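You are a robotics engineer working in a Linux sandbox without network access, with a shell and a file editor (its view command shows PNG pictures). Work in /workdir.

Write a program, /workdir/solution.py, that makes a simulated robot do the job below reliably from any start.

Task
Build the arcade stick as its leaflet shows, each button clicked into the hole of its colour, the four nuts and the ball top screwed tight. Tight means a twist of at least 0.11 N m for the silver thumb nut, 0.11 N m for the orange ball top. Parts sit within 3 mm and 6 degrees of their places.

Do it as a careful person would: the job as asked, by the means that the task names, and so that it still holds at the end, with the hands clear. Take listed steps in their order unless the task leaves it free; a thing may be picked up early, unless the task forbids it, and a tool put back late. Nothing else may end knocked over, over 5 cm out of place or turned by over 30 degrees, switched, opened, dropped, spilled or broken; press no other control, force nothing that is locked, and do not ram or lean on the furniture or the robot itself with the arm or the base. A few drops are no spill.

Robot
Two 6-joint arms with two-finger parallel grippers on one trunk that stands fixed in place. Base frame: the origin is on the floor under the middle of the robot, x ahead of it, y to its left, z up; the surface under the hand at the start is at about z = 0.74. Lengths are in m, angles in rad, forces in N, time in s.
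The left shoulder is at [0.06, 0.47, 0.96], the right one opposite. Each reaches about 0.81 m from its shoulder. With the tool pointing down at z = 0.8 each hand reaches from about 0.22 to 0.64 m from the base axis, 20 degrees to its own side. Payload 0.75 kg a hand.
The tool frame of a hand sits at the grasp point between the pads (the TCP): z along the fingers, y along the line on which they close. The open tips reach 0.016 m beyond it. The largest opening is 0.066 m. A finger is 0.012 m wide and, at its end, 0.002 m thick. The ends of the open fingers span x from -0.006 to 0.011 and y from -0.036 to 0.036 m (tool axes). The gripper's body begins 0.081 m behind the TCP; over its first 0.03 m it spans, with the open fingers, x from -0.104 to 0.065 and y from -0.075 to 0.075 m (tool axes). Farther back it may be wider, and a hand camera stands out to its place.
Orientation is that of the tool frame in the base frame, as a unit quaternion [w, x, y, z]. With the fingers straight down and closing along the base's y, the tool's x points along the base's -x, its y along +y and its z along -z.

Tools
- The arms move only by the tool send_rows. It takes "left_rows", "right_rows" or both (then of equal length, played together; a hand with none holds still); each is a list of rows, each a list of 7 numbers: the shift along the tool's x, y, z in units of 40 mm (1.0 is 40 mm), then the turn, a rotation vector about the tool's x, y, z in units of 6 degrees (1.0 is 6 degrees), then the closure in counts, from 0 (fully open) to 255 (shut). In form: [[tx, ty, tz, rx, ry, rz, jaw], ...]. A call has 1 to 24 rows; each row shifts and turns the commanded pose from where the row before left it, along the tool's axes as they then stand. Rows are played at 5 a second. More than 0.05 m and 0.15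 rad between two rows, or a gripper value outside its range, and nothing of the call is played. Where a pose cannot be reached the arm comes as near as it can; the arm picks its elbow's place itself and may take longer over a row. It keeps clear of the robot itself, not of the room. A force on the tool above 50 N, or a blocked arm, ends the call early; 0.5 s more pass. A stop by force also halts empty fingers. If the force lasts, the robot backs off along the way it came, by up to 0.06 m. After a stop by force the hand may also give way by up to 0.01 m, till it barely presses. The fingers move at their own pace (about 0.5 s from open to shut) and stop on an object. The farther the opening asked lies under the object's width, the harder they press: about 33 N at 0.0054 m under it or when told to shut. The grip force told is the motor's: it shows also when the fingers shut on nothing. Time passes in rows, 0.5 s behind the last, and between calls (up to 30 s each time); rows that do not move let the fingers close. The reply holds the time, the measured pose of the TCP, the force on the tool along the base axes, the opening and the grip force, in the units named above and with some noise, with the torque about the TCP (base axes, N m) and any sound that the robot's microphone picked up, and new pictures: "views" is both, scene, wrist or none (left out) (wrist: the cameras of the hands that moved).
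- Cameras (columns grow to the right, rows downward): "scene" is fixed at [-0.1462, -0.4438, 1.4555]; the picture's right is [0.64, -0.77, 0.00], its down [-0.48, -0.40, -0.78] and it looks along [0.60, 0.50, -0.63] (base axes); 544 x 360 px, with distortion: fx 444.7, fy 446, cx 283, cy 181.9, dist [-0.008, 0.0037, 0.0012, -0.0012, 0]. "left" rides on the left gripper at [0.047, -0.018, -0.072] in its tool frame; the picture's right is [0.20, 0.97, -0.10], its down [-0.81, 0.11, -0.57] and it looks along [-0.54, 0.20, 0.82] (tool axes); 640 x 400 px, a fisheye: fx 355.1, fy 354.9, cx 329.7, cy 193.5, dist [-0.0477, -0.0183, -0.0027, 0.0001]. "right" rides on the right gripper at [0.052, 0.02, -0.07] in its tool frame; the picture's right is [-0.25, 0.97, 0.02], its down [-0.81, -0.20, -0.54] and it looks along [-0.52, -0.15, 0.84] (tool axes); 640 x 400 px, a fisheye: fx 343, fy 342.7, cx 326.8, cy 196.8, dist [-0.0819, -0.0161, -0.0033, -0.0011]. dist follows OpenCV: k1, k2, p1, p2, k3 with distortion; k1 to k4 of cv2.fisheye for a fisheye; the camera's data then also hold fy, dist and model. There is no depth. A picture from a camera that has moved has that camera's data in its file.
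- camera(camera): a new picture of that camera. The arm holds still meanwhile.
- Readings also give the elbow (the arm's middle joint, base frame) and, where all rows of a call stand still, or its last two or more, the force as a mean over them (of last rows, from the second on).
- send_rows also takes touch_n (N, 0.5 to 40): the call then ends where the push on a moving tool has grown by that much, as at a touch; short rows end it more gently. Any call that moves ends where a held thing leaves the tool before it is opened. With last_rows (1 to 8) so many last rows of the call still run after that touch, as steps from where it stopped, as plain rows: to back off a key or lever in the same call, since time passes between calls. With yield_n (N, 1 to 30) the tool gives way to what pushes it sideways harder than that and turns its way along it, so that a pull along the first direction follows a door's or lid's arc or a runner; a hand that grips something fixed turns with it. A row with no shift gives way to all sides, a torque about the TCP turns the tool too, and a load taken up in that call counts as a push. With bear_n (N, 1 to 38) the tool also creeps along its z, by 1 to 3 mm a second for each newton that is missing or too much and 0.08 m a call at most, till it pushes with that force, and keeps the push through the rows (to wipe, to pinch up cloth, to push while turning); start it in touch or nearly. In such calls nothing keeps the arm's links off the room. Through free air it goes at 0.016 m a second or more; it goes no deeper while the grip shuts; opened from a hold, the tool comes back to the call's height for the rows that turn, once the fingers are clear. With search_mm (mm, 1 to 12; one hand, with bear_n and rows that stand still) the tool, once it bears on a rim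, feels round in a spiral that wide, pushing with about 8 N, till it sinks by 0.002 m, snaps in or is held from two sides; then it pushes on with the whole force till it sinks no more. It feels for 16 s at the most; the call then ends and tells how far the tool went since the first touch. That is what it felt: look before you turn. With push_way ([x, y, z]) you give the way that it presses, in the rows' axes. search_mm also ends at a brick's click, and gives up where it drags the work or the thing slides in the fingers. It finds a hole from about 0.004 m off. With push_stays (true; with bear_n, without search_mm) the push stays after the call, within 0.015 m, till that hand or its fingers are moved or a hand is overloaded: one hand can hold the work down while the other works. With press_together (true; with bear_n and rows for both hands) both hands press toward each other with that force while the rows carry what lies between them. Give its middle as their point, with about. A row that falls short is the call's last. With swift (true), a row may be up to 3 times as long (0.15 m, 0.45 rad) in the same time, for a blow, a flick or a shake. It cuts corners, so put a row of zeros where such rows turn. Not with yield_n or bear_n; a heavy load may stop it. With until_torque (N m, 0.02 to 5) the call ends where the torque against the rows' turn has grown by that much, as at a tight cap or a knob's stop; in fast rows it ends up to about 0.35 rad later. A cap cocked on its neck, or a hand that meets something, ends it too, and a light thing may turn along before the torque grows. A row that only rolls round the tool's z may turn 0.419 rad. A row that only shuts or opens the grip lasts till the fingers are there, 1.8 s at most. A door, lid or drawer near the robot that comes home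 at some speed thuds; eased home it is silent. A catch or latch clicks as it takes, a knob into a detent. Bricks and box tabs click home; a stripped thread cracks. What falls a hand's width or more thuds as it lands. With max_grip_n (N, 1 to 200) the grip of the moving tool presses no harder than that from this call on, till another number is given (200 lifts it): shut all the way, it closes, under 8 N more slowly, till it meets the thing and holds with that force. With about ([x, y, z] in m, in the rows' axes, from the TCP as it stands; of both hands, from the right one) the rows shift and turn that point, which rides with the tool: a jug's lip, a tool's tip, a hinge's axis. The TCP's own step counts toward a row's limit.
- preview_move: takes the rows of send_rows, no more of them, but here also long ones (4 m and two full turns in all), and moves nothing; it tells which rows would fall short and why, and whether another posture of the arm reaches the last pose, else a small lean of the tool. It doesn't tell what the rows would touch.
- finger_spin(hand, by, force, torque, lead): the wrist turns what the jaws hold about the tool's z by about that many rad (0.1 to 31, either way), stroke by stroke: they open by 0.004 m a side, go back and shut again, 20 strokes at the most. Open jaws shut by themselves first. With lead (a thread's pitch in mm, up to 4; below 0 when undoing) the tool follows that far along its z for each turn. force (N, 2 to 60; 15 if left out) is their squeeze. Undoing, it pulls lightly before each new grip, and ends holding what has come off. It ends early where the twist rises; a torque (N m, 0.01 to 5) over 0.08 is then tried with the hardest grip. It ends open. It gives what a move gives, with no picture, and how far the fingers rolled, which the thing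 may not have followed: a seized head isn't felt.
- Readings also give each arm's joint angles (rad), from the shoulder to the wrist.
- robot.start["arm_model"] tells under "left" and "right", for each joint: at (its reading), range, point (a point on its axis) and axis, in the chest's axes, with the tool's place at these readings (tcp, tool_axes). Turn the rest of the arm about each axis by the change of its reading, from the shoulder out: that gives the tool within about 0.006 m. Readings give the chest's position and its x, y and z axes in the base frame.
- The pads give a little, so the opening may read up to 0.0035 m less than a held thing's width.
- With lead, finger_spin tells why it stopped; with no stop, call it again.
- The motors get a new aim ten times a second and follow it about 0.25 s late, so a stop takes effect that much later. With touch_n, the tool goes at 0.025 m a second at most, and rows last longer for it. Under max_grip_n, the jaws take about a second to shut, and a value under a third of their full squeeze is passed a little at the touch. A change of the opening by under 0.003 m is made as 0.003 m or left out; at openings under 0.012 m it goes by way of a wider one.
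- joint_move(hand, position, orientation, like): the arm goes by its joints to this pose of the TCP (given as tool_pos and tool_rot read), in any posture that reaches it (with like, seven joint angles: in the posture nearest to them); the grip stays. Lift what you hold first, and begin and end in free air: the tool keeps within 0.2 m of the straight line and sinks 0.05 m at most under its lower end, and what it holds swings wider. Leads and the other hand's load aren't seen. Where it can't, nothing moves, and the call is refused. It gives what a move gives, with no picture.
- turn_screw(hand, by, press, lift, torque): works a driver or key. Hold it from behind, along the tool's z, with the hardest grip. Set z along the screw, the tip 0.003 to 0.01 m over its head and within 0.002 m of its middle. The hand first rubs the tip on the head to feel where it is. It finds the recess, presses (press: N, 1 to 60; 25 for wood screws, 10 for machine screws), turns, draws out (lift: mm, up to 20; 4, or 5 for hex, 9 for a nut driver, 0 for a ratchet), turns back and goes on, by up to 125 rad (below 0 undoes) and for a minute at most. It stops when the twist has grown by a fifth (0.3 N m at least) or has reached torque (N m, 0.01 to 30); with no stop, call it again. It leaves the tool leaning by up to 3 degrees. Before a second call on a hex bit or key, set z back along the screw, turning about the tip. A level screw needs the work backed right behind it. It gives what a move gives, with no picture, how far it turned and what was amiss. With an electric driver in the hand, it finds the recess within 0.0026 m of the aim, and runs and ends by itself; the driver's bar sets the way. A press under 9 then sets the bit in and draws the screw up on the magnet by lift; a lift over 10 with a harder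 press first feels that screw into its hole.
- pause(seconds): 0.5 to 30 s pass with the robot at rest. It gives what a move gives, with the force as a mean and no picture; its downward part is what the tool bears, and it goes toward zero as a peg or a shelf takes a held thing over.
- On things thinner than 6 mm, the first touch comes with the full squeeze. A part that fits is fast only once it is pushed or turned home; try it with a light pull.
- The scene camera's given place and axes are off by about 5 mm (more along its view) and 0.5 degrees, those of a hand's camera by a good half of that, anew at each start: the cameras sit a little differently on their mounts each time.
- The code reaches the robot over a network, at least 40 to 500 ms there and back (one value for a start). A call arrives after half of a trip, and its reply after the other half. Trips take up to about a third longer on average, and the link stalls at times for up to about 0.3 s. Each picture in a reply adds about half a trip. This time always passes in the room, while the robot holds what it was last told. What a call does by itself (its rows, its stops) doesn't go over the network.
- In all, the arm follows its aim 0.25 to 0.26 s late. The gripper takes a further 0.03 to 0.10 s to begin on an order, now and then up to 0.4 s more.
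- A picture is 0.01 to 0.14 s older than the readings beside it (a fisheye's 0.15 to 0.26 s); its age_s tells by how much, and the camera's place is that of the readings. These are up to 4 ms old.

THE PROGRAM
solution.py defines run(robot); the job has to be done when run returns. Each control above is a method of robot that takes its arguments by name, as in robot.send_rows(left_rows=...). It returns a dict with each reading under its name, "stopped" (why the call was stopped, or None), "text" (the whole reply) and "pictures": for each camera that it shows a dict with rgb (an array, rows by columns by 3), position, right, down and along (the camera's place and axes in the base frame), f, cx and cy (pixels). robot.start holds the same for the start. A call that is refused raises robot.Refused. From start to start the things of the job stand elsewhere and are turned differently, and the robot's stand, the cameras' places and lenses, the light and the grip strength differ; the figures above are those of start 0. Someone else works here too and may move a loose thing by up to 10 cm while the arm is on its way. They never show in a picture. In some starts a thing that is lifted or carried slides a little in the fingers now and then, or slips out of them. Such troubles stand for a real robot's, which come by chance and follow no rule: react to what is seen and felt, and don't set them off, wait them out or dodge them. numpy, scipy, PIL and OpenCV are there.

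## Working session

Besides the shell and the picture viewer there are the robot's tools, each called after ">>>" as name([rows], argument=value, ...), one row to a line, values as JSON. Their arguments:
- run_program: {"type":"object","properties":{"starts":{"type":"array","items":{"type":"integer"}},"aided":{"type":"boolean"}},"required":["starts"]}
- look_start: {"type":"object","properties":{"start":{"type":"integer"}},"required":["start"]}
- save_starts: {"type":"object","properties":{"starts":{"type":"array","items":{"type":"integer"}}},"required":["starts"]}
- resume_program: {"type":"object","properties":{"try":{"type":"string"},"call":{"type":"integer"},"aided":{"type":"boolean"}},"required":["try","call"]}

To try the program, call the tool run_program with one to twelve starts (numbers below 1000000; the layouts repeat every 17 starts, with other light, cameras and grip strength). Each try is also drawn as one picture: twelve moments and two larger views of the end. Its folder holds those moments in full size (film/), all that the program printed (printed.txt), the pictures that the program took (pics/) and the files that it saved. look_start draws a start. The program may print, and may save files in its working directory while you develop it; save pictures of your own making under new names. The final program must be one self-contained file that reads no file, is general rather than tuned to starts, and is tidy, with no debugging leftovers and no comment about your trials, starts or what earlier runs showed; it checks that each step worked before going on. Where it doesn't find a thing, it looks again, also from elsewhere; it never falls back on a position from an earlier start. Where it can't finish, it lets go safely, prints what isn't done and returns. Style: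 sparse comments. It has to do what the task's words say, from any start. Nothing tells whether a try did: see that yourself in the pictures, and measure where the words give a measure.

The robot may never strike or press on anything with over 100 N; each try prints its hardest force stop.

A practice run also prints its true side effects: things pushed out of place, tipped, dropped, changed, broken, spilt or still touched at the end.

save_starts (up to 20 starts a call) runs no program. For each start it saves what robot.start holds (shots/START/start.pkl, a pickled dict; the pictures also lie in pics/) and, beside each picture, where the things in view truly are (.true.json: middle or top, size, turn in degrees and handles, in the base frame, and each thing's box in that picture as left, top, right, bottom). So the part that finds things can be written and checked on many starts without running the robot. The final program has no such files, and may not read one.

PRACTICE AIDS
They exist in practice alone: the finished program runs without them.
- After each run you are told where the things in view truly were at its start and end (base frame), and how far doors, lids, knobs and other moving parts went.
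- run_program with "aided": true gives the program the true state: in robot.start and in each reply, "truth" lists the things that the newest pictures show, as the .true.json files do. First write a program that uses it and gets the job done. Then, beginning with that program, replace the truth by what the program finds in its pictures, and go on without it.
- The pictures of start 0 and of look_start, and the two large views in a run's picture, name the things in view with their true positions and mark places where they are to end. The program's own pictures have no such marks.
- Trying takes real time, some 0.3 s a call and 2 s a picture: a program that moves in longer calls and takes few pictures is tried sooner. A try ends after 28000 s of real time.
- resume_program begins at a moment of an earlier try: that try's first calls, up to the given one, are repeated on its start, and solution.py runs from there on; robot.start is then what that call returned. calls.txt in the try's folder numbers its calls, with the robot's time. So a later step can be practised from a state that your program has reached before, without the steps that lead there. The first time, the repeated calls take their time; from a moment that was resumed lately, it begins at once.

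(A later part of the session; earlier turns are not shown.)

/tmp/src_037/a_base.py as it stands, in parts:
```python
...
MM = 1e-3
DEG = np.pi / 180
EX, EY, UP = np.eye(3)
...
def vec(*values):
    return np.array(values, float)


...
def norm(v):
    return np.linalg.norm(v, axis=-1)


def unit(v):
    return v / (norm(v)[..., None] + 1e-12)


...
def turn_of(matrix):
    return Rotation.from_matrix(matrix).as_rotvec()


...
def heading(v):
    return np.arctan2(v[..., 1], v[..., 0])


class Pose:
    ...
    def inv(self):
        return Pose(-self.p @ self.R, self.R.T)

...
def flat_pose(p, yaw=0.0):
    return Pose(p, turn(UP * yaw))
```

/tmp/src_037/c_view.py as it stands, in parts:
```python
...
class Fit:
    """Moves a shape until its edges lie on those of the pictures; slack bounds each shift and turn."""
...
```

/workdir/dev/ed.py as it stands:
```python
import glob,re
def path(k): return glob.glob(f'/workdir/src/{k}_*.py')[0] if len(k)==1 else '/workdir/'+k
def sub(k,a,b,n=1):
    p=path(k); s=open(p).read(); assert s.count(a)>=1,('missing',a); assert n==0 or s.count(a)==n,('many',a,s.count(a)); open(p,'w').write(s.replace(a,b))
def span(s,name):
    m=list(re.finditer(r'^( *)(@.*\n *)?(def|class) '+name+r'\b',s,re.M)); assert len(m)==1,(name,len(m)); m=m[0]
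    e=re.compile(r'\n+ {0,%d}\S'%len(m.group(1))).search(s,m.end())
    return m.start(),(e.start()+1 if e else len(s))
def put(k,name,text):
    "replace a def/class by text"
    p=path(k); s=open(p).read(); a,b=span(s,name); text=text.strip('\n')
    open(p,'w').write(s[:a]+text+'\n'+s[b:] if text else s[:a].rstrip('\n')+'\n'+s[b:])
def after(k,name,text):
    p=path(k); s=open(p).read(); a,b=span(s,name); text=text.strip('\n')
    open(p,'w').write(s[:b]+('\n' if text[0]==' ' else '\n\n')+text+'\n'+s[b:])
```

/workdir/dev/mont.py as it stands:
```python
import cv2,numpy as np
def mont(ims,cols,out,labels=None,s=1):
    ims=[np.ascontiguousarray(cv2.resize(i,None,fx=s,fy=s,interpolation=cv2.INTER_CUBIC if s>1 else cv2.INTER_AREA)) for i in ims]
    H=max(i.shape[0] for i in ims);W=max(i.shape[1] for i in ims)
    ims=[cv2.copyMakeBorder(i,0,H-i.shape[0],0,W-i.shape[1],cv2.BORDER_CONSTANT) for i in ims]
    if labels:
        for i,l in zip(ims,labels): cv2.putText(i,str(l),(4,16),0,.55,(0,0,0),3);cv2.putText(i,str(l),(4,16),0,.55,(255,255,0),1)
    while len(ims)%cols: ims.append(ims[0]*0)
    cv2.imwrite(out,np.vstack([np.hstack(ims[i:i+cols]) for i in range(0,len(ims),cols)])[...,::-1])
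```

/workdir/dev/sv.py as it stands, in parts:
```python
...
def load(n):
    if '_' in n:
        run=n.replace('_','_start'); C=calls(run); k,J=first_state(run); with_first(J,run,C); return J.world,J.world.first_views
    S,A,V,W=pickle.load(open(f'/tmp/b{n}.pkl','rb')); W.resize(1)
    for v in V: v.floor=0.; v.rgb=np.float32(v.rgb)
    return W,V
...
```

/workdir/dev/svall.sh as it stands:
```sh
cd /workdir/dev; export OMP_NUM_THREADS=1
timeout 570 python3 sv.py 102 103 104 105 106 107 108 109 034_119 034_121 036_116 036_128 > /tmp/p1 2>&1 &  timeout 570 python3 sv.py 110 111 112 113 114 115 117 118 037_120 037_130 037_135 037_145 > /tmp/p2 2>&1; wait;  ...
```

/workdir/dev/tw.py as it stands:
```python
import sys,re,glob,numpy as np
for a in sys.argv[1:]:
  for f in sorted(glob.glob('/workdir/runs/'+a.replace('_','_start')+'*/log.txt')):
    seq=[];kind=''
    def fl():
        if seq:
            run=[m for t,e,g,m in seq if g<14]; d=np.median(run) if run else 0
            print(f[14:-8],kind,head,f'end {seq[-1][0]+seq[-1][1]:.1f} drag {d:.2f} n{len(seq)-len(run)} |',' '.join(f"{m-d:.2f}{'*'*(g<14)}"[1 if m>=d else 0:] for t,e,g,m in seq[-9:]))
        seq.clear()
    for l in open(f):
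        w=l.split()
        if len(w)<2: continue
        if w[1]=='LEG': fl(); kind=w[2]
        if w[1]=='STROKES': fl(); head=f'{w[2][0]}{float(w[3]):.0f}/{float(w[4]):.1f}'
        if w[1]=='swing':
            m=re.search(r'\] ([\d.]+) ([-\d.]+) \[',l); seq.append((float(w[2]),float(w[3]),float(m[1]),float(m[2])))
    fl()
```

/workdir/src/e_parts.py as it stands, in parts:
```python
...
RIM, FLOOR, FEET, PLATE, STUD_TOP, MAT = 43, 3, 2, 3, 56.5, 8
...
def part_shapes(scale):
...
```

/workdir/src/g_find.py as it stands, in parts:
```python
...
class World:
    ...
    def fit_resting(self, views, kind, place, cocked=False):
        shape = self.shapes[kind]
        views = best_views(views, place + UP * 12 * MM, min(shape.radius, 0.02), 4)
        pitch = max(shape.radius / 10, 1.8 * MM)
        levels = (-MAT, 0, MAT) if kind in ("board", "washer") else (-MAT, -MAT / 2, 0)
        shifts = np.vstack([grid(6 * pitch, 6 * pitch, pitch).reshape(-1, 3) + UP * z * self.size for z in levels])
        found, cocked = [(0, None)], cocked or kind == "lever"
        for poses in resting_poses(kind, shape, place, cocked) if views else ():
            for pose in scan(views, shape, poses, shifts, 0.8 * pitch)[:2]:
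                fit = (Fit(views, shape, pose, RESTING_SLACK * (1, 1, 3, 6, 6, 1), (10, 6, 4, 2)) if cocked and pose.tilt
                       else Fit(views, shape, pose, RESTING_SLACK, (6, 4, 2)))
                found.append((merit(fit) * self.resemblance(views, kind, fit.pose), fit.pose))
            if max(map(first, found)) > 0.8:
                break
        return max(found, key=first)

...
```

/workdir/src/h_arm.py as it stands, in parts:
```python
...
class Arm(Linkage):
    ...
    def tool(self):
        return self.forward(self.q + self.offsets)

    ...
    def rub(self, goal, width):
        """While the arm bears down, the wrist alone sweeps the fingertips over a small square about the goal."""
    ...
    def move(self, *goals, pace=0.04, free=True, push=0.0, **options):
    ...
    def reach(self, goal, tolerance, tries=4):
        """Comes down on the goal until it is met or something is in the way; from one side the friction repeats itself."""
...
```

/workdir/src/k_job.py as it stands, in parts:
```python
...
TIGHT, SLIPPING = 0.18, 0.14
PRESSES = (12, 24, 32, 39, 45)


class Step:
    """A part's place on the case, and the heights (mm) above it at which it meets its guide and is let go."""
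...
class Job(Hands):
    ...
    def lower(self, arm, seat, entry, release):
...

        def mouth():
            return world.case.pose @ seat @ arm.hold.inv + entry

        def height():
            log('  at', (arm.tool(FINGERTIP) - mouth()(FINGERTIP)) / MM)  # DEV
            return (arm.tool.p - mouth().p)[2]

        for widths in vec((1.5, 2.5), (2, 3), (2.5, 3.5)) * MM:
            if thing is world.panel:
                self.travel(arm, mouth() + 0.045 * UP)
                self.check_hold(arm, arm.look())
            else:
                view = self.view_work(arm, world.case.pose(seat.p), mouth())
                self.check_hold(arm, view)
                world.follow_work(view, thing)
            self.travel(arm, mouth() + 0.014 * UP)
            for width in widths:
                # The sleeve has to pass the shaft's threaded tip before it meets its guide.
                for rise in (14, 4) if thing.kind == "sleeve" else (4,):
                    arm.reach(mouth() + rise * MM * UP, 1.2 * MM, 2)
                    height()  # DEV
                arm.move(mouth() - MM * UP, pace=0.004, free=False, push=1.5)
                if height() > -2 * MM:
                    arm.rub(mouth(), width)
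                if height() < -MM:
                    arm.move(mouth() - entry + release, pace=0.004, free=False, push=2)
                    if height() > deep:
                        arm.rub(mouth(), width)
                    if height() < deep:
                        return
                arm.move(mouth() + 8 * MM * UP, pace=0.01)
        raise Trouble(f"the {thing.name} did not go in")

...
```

View /workdir/v/a.png

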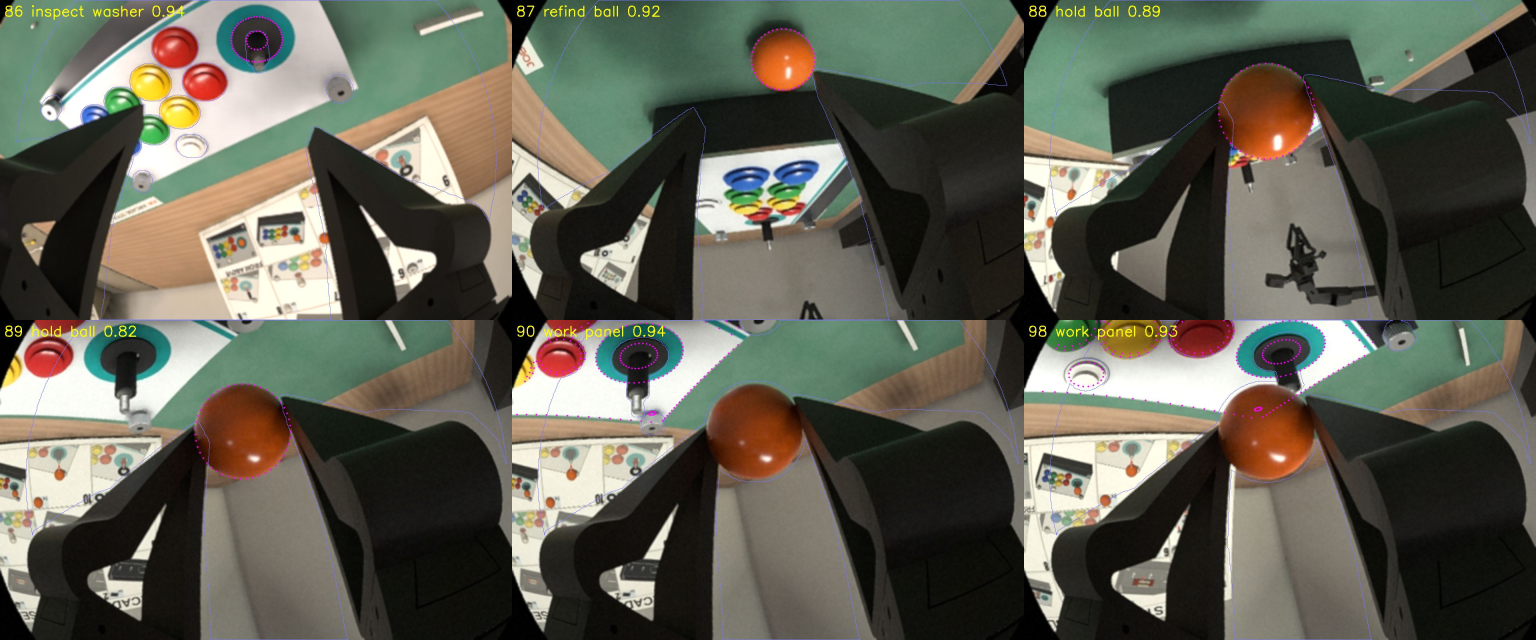

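```bash
cd /workdir && export OMP_NUM_THREADS=1 && cat > dev/slips.py <<'E'
from lib import *
H=pickle.load(open('/tmp/H.pkl','rb')); hold=None
for run,k,kind,v,p0,p1,sc,fi in H:
    if run=='039_125' or run=='037_130' and kind=='sleeve': continue
    v.rgb=np.float32(v.rgb); sh=part_shapes(sc)[kind]
    old=p0
    if not fi and hold is not None: p0=v.tool@hold
    frame=flat_pose(p0(sh.middle),heading(v.tool.R[:,1]))
    firm = Fit([v], sh, p0, [0.3 * MM, MM, 0.3 * MM, 0.002, 0.002, 0.02], (8, 5, 3, 2), frame)
    slid = Fit([v], sh, p0, [0.5 * MM, 3 * MM, 3 * MM, 0.03, 0.01, 0.05],(16, 10, 6, 4, 2), frame)
    f=slid if slid.support>firm.support+.08 else firm
    hold=v.tool.inv@(f.pose if f.support>.45 else p0)
    d=f.pose(sh.middle)-p0(sh.middle); d1=p1(sh.middle)-old(sh.middle)
    if norm(d)>1.8*MM and (f is slid or not fi) or norm(d1)>2.5*MM and not fi: print(run,k,kind,'first' if fi else '',f'{firm.support:.2f} {slid.support:.2f} tool',(d@v.tool.R/MM).round(1),'dz',round(d[2]/MM,1),'turn',(turn_of(f.pose.R@p0.R.T)@v.tool.R/DEG).round(),'lean',round(180-v.tool.tilt/DEG),'was',(d1@v.tool.R/MM).round(1))
    v.rgb=None
E
cd dev; python3 slips.py | sed 's/  */ /g'
```

```text
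036_116 12 lever 0.54 0.55 tool [-0.3 0. -0.2] dz 0.3 turn [-0. 0. -1.] lean 16 was [ 4.7 1.4 -1.5]
036_116 18 lever 0.55 0.61 tool [ 2.4 0.1 -0.4] dz 0.4 turn [0. 0. 1.] lean 0 was [ 2.4 0. -0.2]
036_116 20 lever 0.51 0.62 tool [-1.9 0.3 -4.5] dz 4.5 turn [ -1. -13. 1.] lean 0 was [ 3.5 0.2 -1. ]
036_116 41 yellow first 0.67 0.81 tool [-1.5 0.6 1.3] dz -1.1 turn [ 0. -2. 1.] lean 8 was [-1. 0.5 0.6]
036_116 59 green first 0.19 0.74 tool [-4.1 -0.1 4.4] dz 0.7 turn [3. 7. 0.] lean 54 was [-4. -0. 4.3]
036_128 3 board 0.63 0.79 tool [-0.1 0. 3.7] dz -3.7 turn [ 0. -1. 0.] lean 0 was [-0.1 0. 3.7]
036_128 19 lever 0.43 0.74 tool [-3.6 0.2 -0.2] dz 0.6 turn [ 0. -7. 1.] lean 6 was [-5.9 0.9 0.4]
037_120 5 board 0.54 0.81 tool [1.3 0. 4.2] dz -4.4 turn [1. 1. 0.] lean 16 was [1.3 0. 4.2]
037_120 63 green first 0.75 0.83 tool [-0.6 -0.5 2.6] dz -2.3 turn [ 0. -2. -0.] lean 16 was [-0.3 -0.5 2.1]
037_130 45 red first 0.59 0.77 tool [-0.1 0.1 1.8] dz -1.8 turn [ 0. 4. -0.] lean 6 was [ 1. 0.6 -0.1]
037_130 88 white first 0.66 0.77 tool [-0.3 0.1 1.9] dz -1.9 turn [-0. 4. -2.] lean 6 was [0.5 0.6 0.5]
037_130 91 white first 0.71 0.85 tool [0.6 0.3 1.9] dz -1.9 turn [ 1. -6. 3.] lean 32 was [1.2 0.1 0.7]
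037_135 55 yellow first 0.66 0.82 tool [0.1 0.1 2.8] dz -2.7 turn [ 1. -5. 0.] lean 16 was [0.4 0.1 2.4]
037_135 60 yellow 0.63 0.83 tool [ 0.5 0.3 -1.9] dz 1.1 turn [-0. -4. -1.] lean 39 was [ 1. 0.6 -3.2]
037_135 85 white 0.61 0.79 tool [-2.2 0.5 2. ] dz -0.5 turn [ 0. -4. -0.] lean 32 was [-2.1 0.4 1.8]
037_145 90 white first 0.56 0.65 tool [ 0.6 -0.6 1.7] dz -1.3 turn [-1. 1. 1.] lean 25 was [0.8 0. 1.8]
038_124 46 red 0.79 0.92 tool [-0.9 0.1 4.6] dz -4.6 turn [ 0. -1. 1.] lean 0 was [-0.6 0.1 4. ]
038_124 48 red first 0.80 0.92 tool [ 0.7 0.4 -2.6] dz 2.6 turn [ 0. -0. -0.] lean 1 was [ 1.2 0.2 -3.5]
038_124 49 red 0.45 0.73 tool [0. 0. 4.3] dz -4.3 turn [-0. 1. 2.] lean 0 was [-0.1 0. 4.4]
038_124 85 white 0.78 0.84 tool [ 1.2 -0.6 -1.4] dz 1.0 turn [0. 0. 0.] lean 16 was [ 1.3 -0.6 -1.5]
038_124 99 ball first 0.64 0.95 tool [ 2.3 -0.1 -4.5] dz 4.5 turn [-0. -0. -2.] lean 0 was [ 2.2 -0.1 -4.5]
038_133 38 nut 0.61 0.78 tool [-3.5 0.3 4.6] dz -3.9 turn [0. 3. 1.] lean 10 was [-3.8 0.4 4.8]
039_123 85 white 0.56 0.61 tool [ 0.2 -0.1 -0.1] dz 0.1 turn [ 0. -0. 0.] lean 16 was [ 3.9 -0.8 -4.9]
039_149 52 yellow 0.64 0.62 tool [ 2.2 0.2 -0.6] dz -0.3 turn [ 0. -0. 0.] lean 23 was [ 2.2 0.5 -0.7]
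```

```bash
cd /workdir && export OMP_NUM_THREADS=1 && python3 - <<'E'
import sys; sys.path.insert(0,'dev')
from ed import *
sub('k','''PRESSES = (12, 24, 32, 39, 45)
''','''PRESSES = (12, 24, 32, 39, 45)
# After each look, two tries to enter a part: how widely to rub, and how far ahead of the seen place (mm).
TRIES = vec(((1.5, 0), (2.5, 0)), ((2, -0.8), (2.5, 1)), ((3, -2), (3, 2))) * MM
''')
sub('k','''        for widths in vec((1.5, 2.5), (2, 3), (2.5, 3.5)) * MM:''','''        for tries in TRIES:''')
sub('k','''            for width in widths:
                # The sleeve has to pass the shaft's threaded tip before it meets its guide.
                for rise in (14, 4) if thing.kind == "sleeve" else (4,):
                    arm.reach(mouth() + rise * MM * UP, 1.2 * MM, 2)
                    height()  # DEV
                arm.move(mouth() - MM * UP, pace=0.004, free=False, push=1.5)
                if height() > -2 * MM:
                    arm.rub(mouth(), width)
                if height() < -MM:
                    arm.move(mouth() - entry + release, pace=0.004, free=False, push=2)
                    if height() > deep:
                        arm.rub(mouth(), width)
                    if height() < deep:
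                        return
                arm.move(mouth() + 8 * MM * UP, pace=0.01)
''','''            for width, ahead in tries:
                goal = mouth() + ahead * unit(np.cross(mouth().R[:, 1], UP))
                # The sleeve has to pass the shaft's threaded tip before it meets its guide.
                for rise in (14, 4) if thing.kind == "sleeve" else (4,):
                    arm.reach(goal + rise * MM * UP, 1.2 * MM, 2)
                    height()  # DEV
                arm.move(goal - MM * UP, pace=0.004, free=False, push=1.5)
                if height() > -2 * MM:
                    arm.rub(goal, width)
                if height() < -MM:
                    arm.move(goal - entry + release, pace=0.004, free=False, push=2)
                    if height() > min(deep, -3.8 * MM):
                        arm.rub(goal, width)
                    if height() < deep:
                        return
                arm.move(goal + 8 * MM * UP, pace=0.01)
''')
import cv2,glob,numpy as np
print(sorted(glob.glob('runs/039_start126/film/*'))[-4:], cv2.imread('runs/039_start126/film.png').shape)
E
ls runs/039_start126 | grep -v "^n[0-9]\|^state"
```

```text
['runs/039_start126/film/08_959s.png', 'runs/039_start126/film/09_1185s.png', 'runs/039_start126/film/10_1385s.png', 'runs/039_start126/film/11_1672s.png'] (1000, 1280, 3)
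calls.pkl
calls.txt
film
film.png
log.txt
notes.pkl
pics
printed.txt
solution.py
```

```bash
cd /workdir && cat > dev/ends.py <<'E'
import sys,glob,cv2,numpy as np
# the two large end views of each run
ims=[]
for a in sys.argv[1:]:
    for d in sorted(glob.glob('/workdir/runs/'+a.replace('_','_start')+'*')):
        im=cv2.imread(d+'/film.png')[-400:].copy(); cv2.putText(im,d[-12:],(5,390),0,.7,(0,255,255),2); ims.append(im)
cv2.imwrite('/workdir/v/a.png',np.vstack(ims))
E
python3 dev/ends.py 039_123 039_126 039_149; python3 dev/tw.py 039 | cut -c5-130
```

```text
start123 nut r32/1.8 end 36.9 drag 0.11 n2 | -0.01* -0.02* .02* .05* .10* .10* -0.09* .28 .25
start123 nut l0/5.7 end 33.9 drag 0.11 n0 | -0.00* -0.03* -0.00* .02* .01* .02*
start123 nut l0/5.7 end 37.3 drag 0.00 n3 | .36 .27 .36
start123 nut l0/5.8 end 28.8 drag 0.10 n0 | .01* -0.01* .02* .00* -0.02*
start123 nut l0/5.8 end 36.9 drag 0.16 n2 | .00* .25 .23
start123 nut l0/5.7 end 28.3 drag 0.12 n0 | .01* .00* .01* -0.05* -0.03*
start123 nut l0/5.7 end 36.9 drag 0.00 n2 | .30 .34
start123 ball l0/5.8 end 31.7 drag 0.10 n3 | .01* .05* -0.03* .00* -0.05* .00* .11 .30 .40
start126 nut r32/2.0 end 45.3 drag 0.09 n23 | .05 .02 -0.05 -0.06 .01 .01 .11 .27 .27
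start126 nut l0/5.7 end 46.5 drag 0.10 n26 | .03 .00 .06 .02 -0.02 -0.04 -0.02 .19 .23
start126 nut r0/5.8 end 45.5 drag 0.10 n24 | .01 -0.02 -0.01 -0.02 .03 -0.04 .09 .20 .24
start126 nut l0/5.7 end 45.3 drag 0.14 n23 | .01 -0.11 .03 -0.03 -0.03 -0.06 .00 .20 .22
start126 ball l0/5.8 end 36.9 drag 0.11 n16 | .05 .00 .01 .00 -0.03 -0.06 .10 .07 .34
start149 nut r24/2.2 end 43.9 drag 0.11 n21 | -0.01 -0.05 -0.07 -0.02 .02 -0.04 .09 .25 .19
start149 nut l40/0.7 end 45.2 drag 0.11 n26 | -0.11 .20 .18 .01 .16 .03 .21 .14 .11
start149 nut r0/5.7 end 46.1 drag 0.11 n25 | .03 .01 .01 .01 -0.06 -0.02 .12 .25 .24
start149 nut l0/5.7 end 45.7 drag 0.12 n24 | -0.01 .00 -0.04 .01 .04 -0.01 -0.02 .20 .18
start149 ball l32/2.0 end 38.1 drag 0.13 n19 | .00 .05 -0.02 .01 -0.01 .04 .00 .19 .27
```

View /workdir/v/a.png

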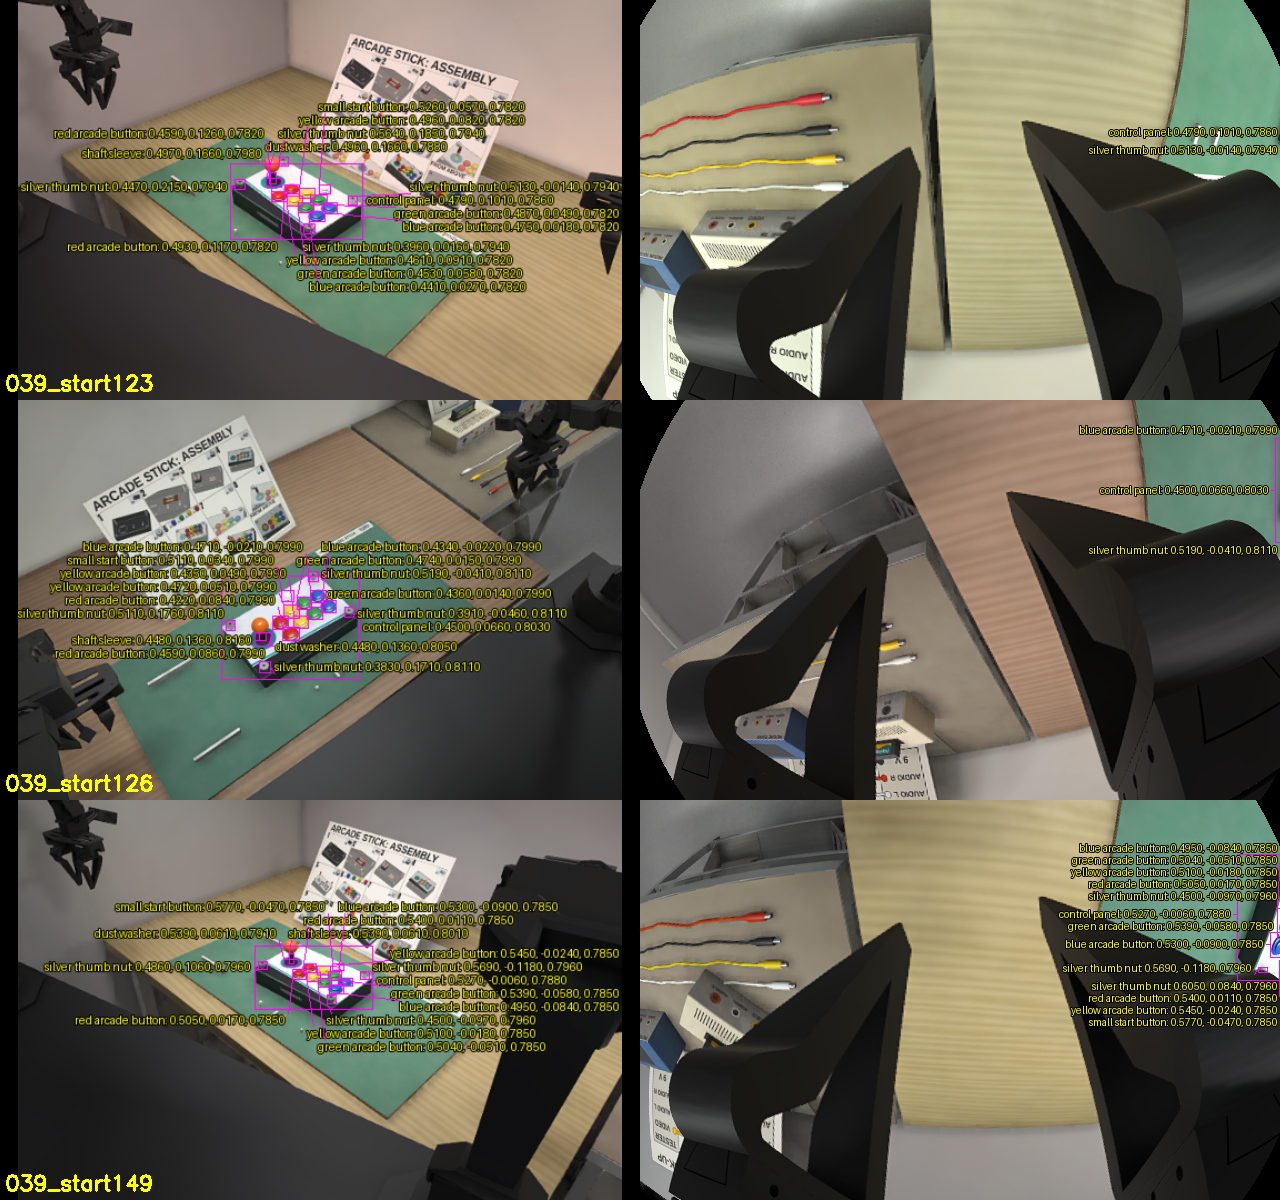

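```bash
cd /workdir && export OMP_NUM_THREADS=1 && python3 - <<'E'
import sys; sys.path.insert(0,'dev')
from ed import *
sub('g','''        levels = (-MAT, 0, MAT) if kind in ("board", "washer") else (-MAT, -MAT / 2, 0)
''','''        levels = (-MAT, 0, MAT) if kind in ("board", "washer") else (-MAT, -MAT / 2, 0)
        levels = [z for z in levels if z >= 0 or place[2] < self.level + MM]
''')
E
bash dev/svall.sh | cut -c1-200
```

```text
102 L0 [-20. -44.] [14. 18.] [] 
103 L1 [-19. -44.] [13. 19.] [] 
104 L2 [-19. -45.] [15. 18.] [] 
105 L3 [-21. -42.] [13. 15.] ['blue', 'nut'] green 0.61@-17,-30 | blue_ 0.76@-11,-38 | sleeve 0.90@-20,-19 vs 0.70_@8,-10 | nut_ 0.63@-20,-1
106 L4 [-18. -43.] [ 9. 10.] [] 
107 L5 [-20. -38.] [14. 14.] [] 
108 L6 [-20. -42.] [14. 20.] ['green'] sleeve 0.85@-19,20 vs 0.61_@8,-11
109 L7 [-19. -42.] [13. 22.] [] 
110 L8 [-20. -37.] [13. 18.] [] 
111 L9 [-19. -39.] [ 8. 20.] ['white'] washer 0.60@-14,-2 | white_ 0.81@-7,-38
112 L10 [-19. -41.] [12. 14.] ['white'] white_ 0.69@-2,-41 | sleeve 0.93@-17,9 vs 0.70_@8,8
113 L11 [-22. -39.] [13. 13.] ['red', 'green', 'white', 'sleeve'] red_ 0.84@-21,-29 | white_ 0.75@-21,-22 | sleeve_ 1.00@-20,-7
114 L12 [-19. -39.] [13. 14.] [] 
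115 L13 [-19. -42.] [14. 14.] [] 
117 L15 [-21. -42.] [14. 12.] ['sleeve'] sleeve_ 1.12@-21,-6 vs 0.70_@8,-10
118 L16 [-19. -36.] [15. 13.] [] 
```

```bash
cd /workdir && ls && wc -l src/*.py
```

```text
dev
mk.py
pics
runs
shots
solution.py
src
start0
up.py
v
    97 src/a_base.py
   119 src/b_shapes.py
   165 src/c_view.py
    97 src/d_kin.py
   123 src/e_parts.py
    52 src/f_calib.py
   471 src/g_find.py
   185 src/h_arm.py
   190 src/i_plan.py
   198 src/j_hands.py
   260 src/k_job.py
  1957 total
```

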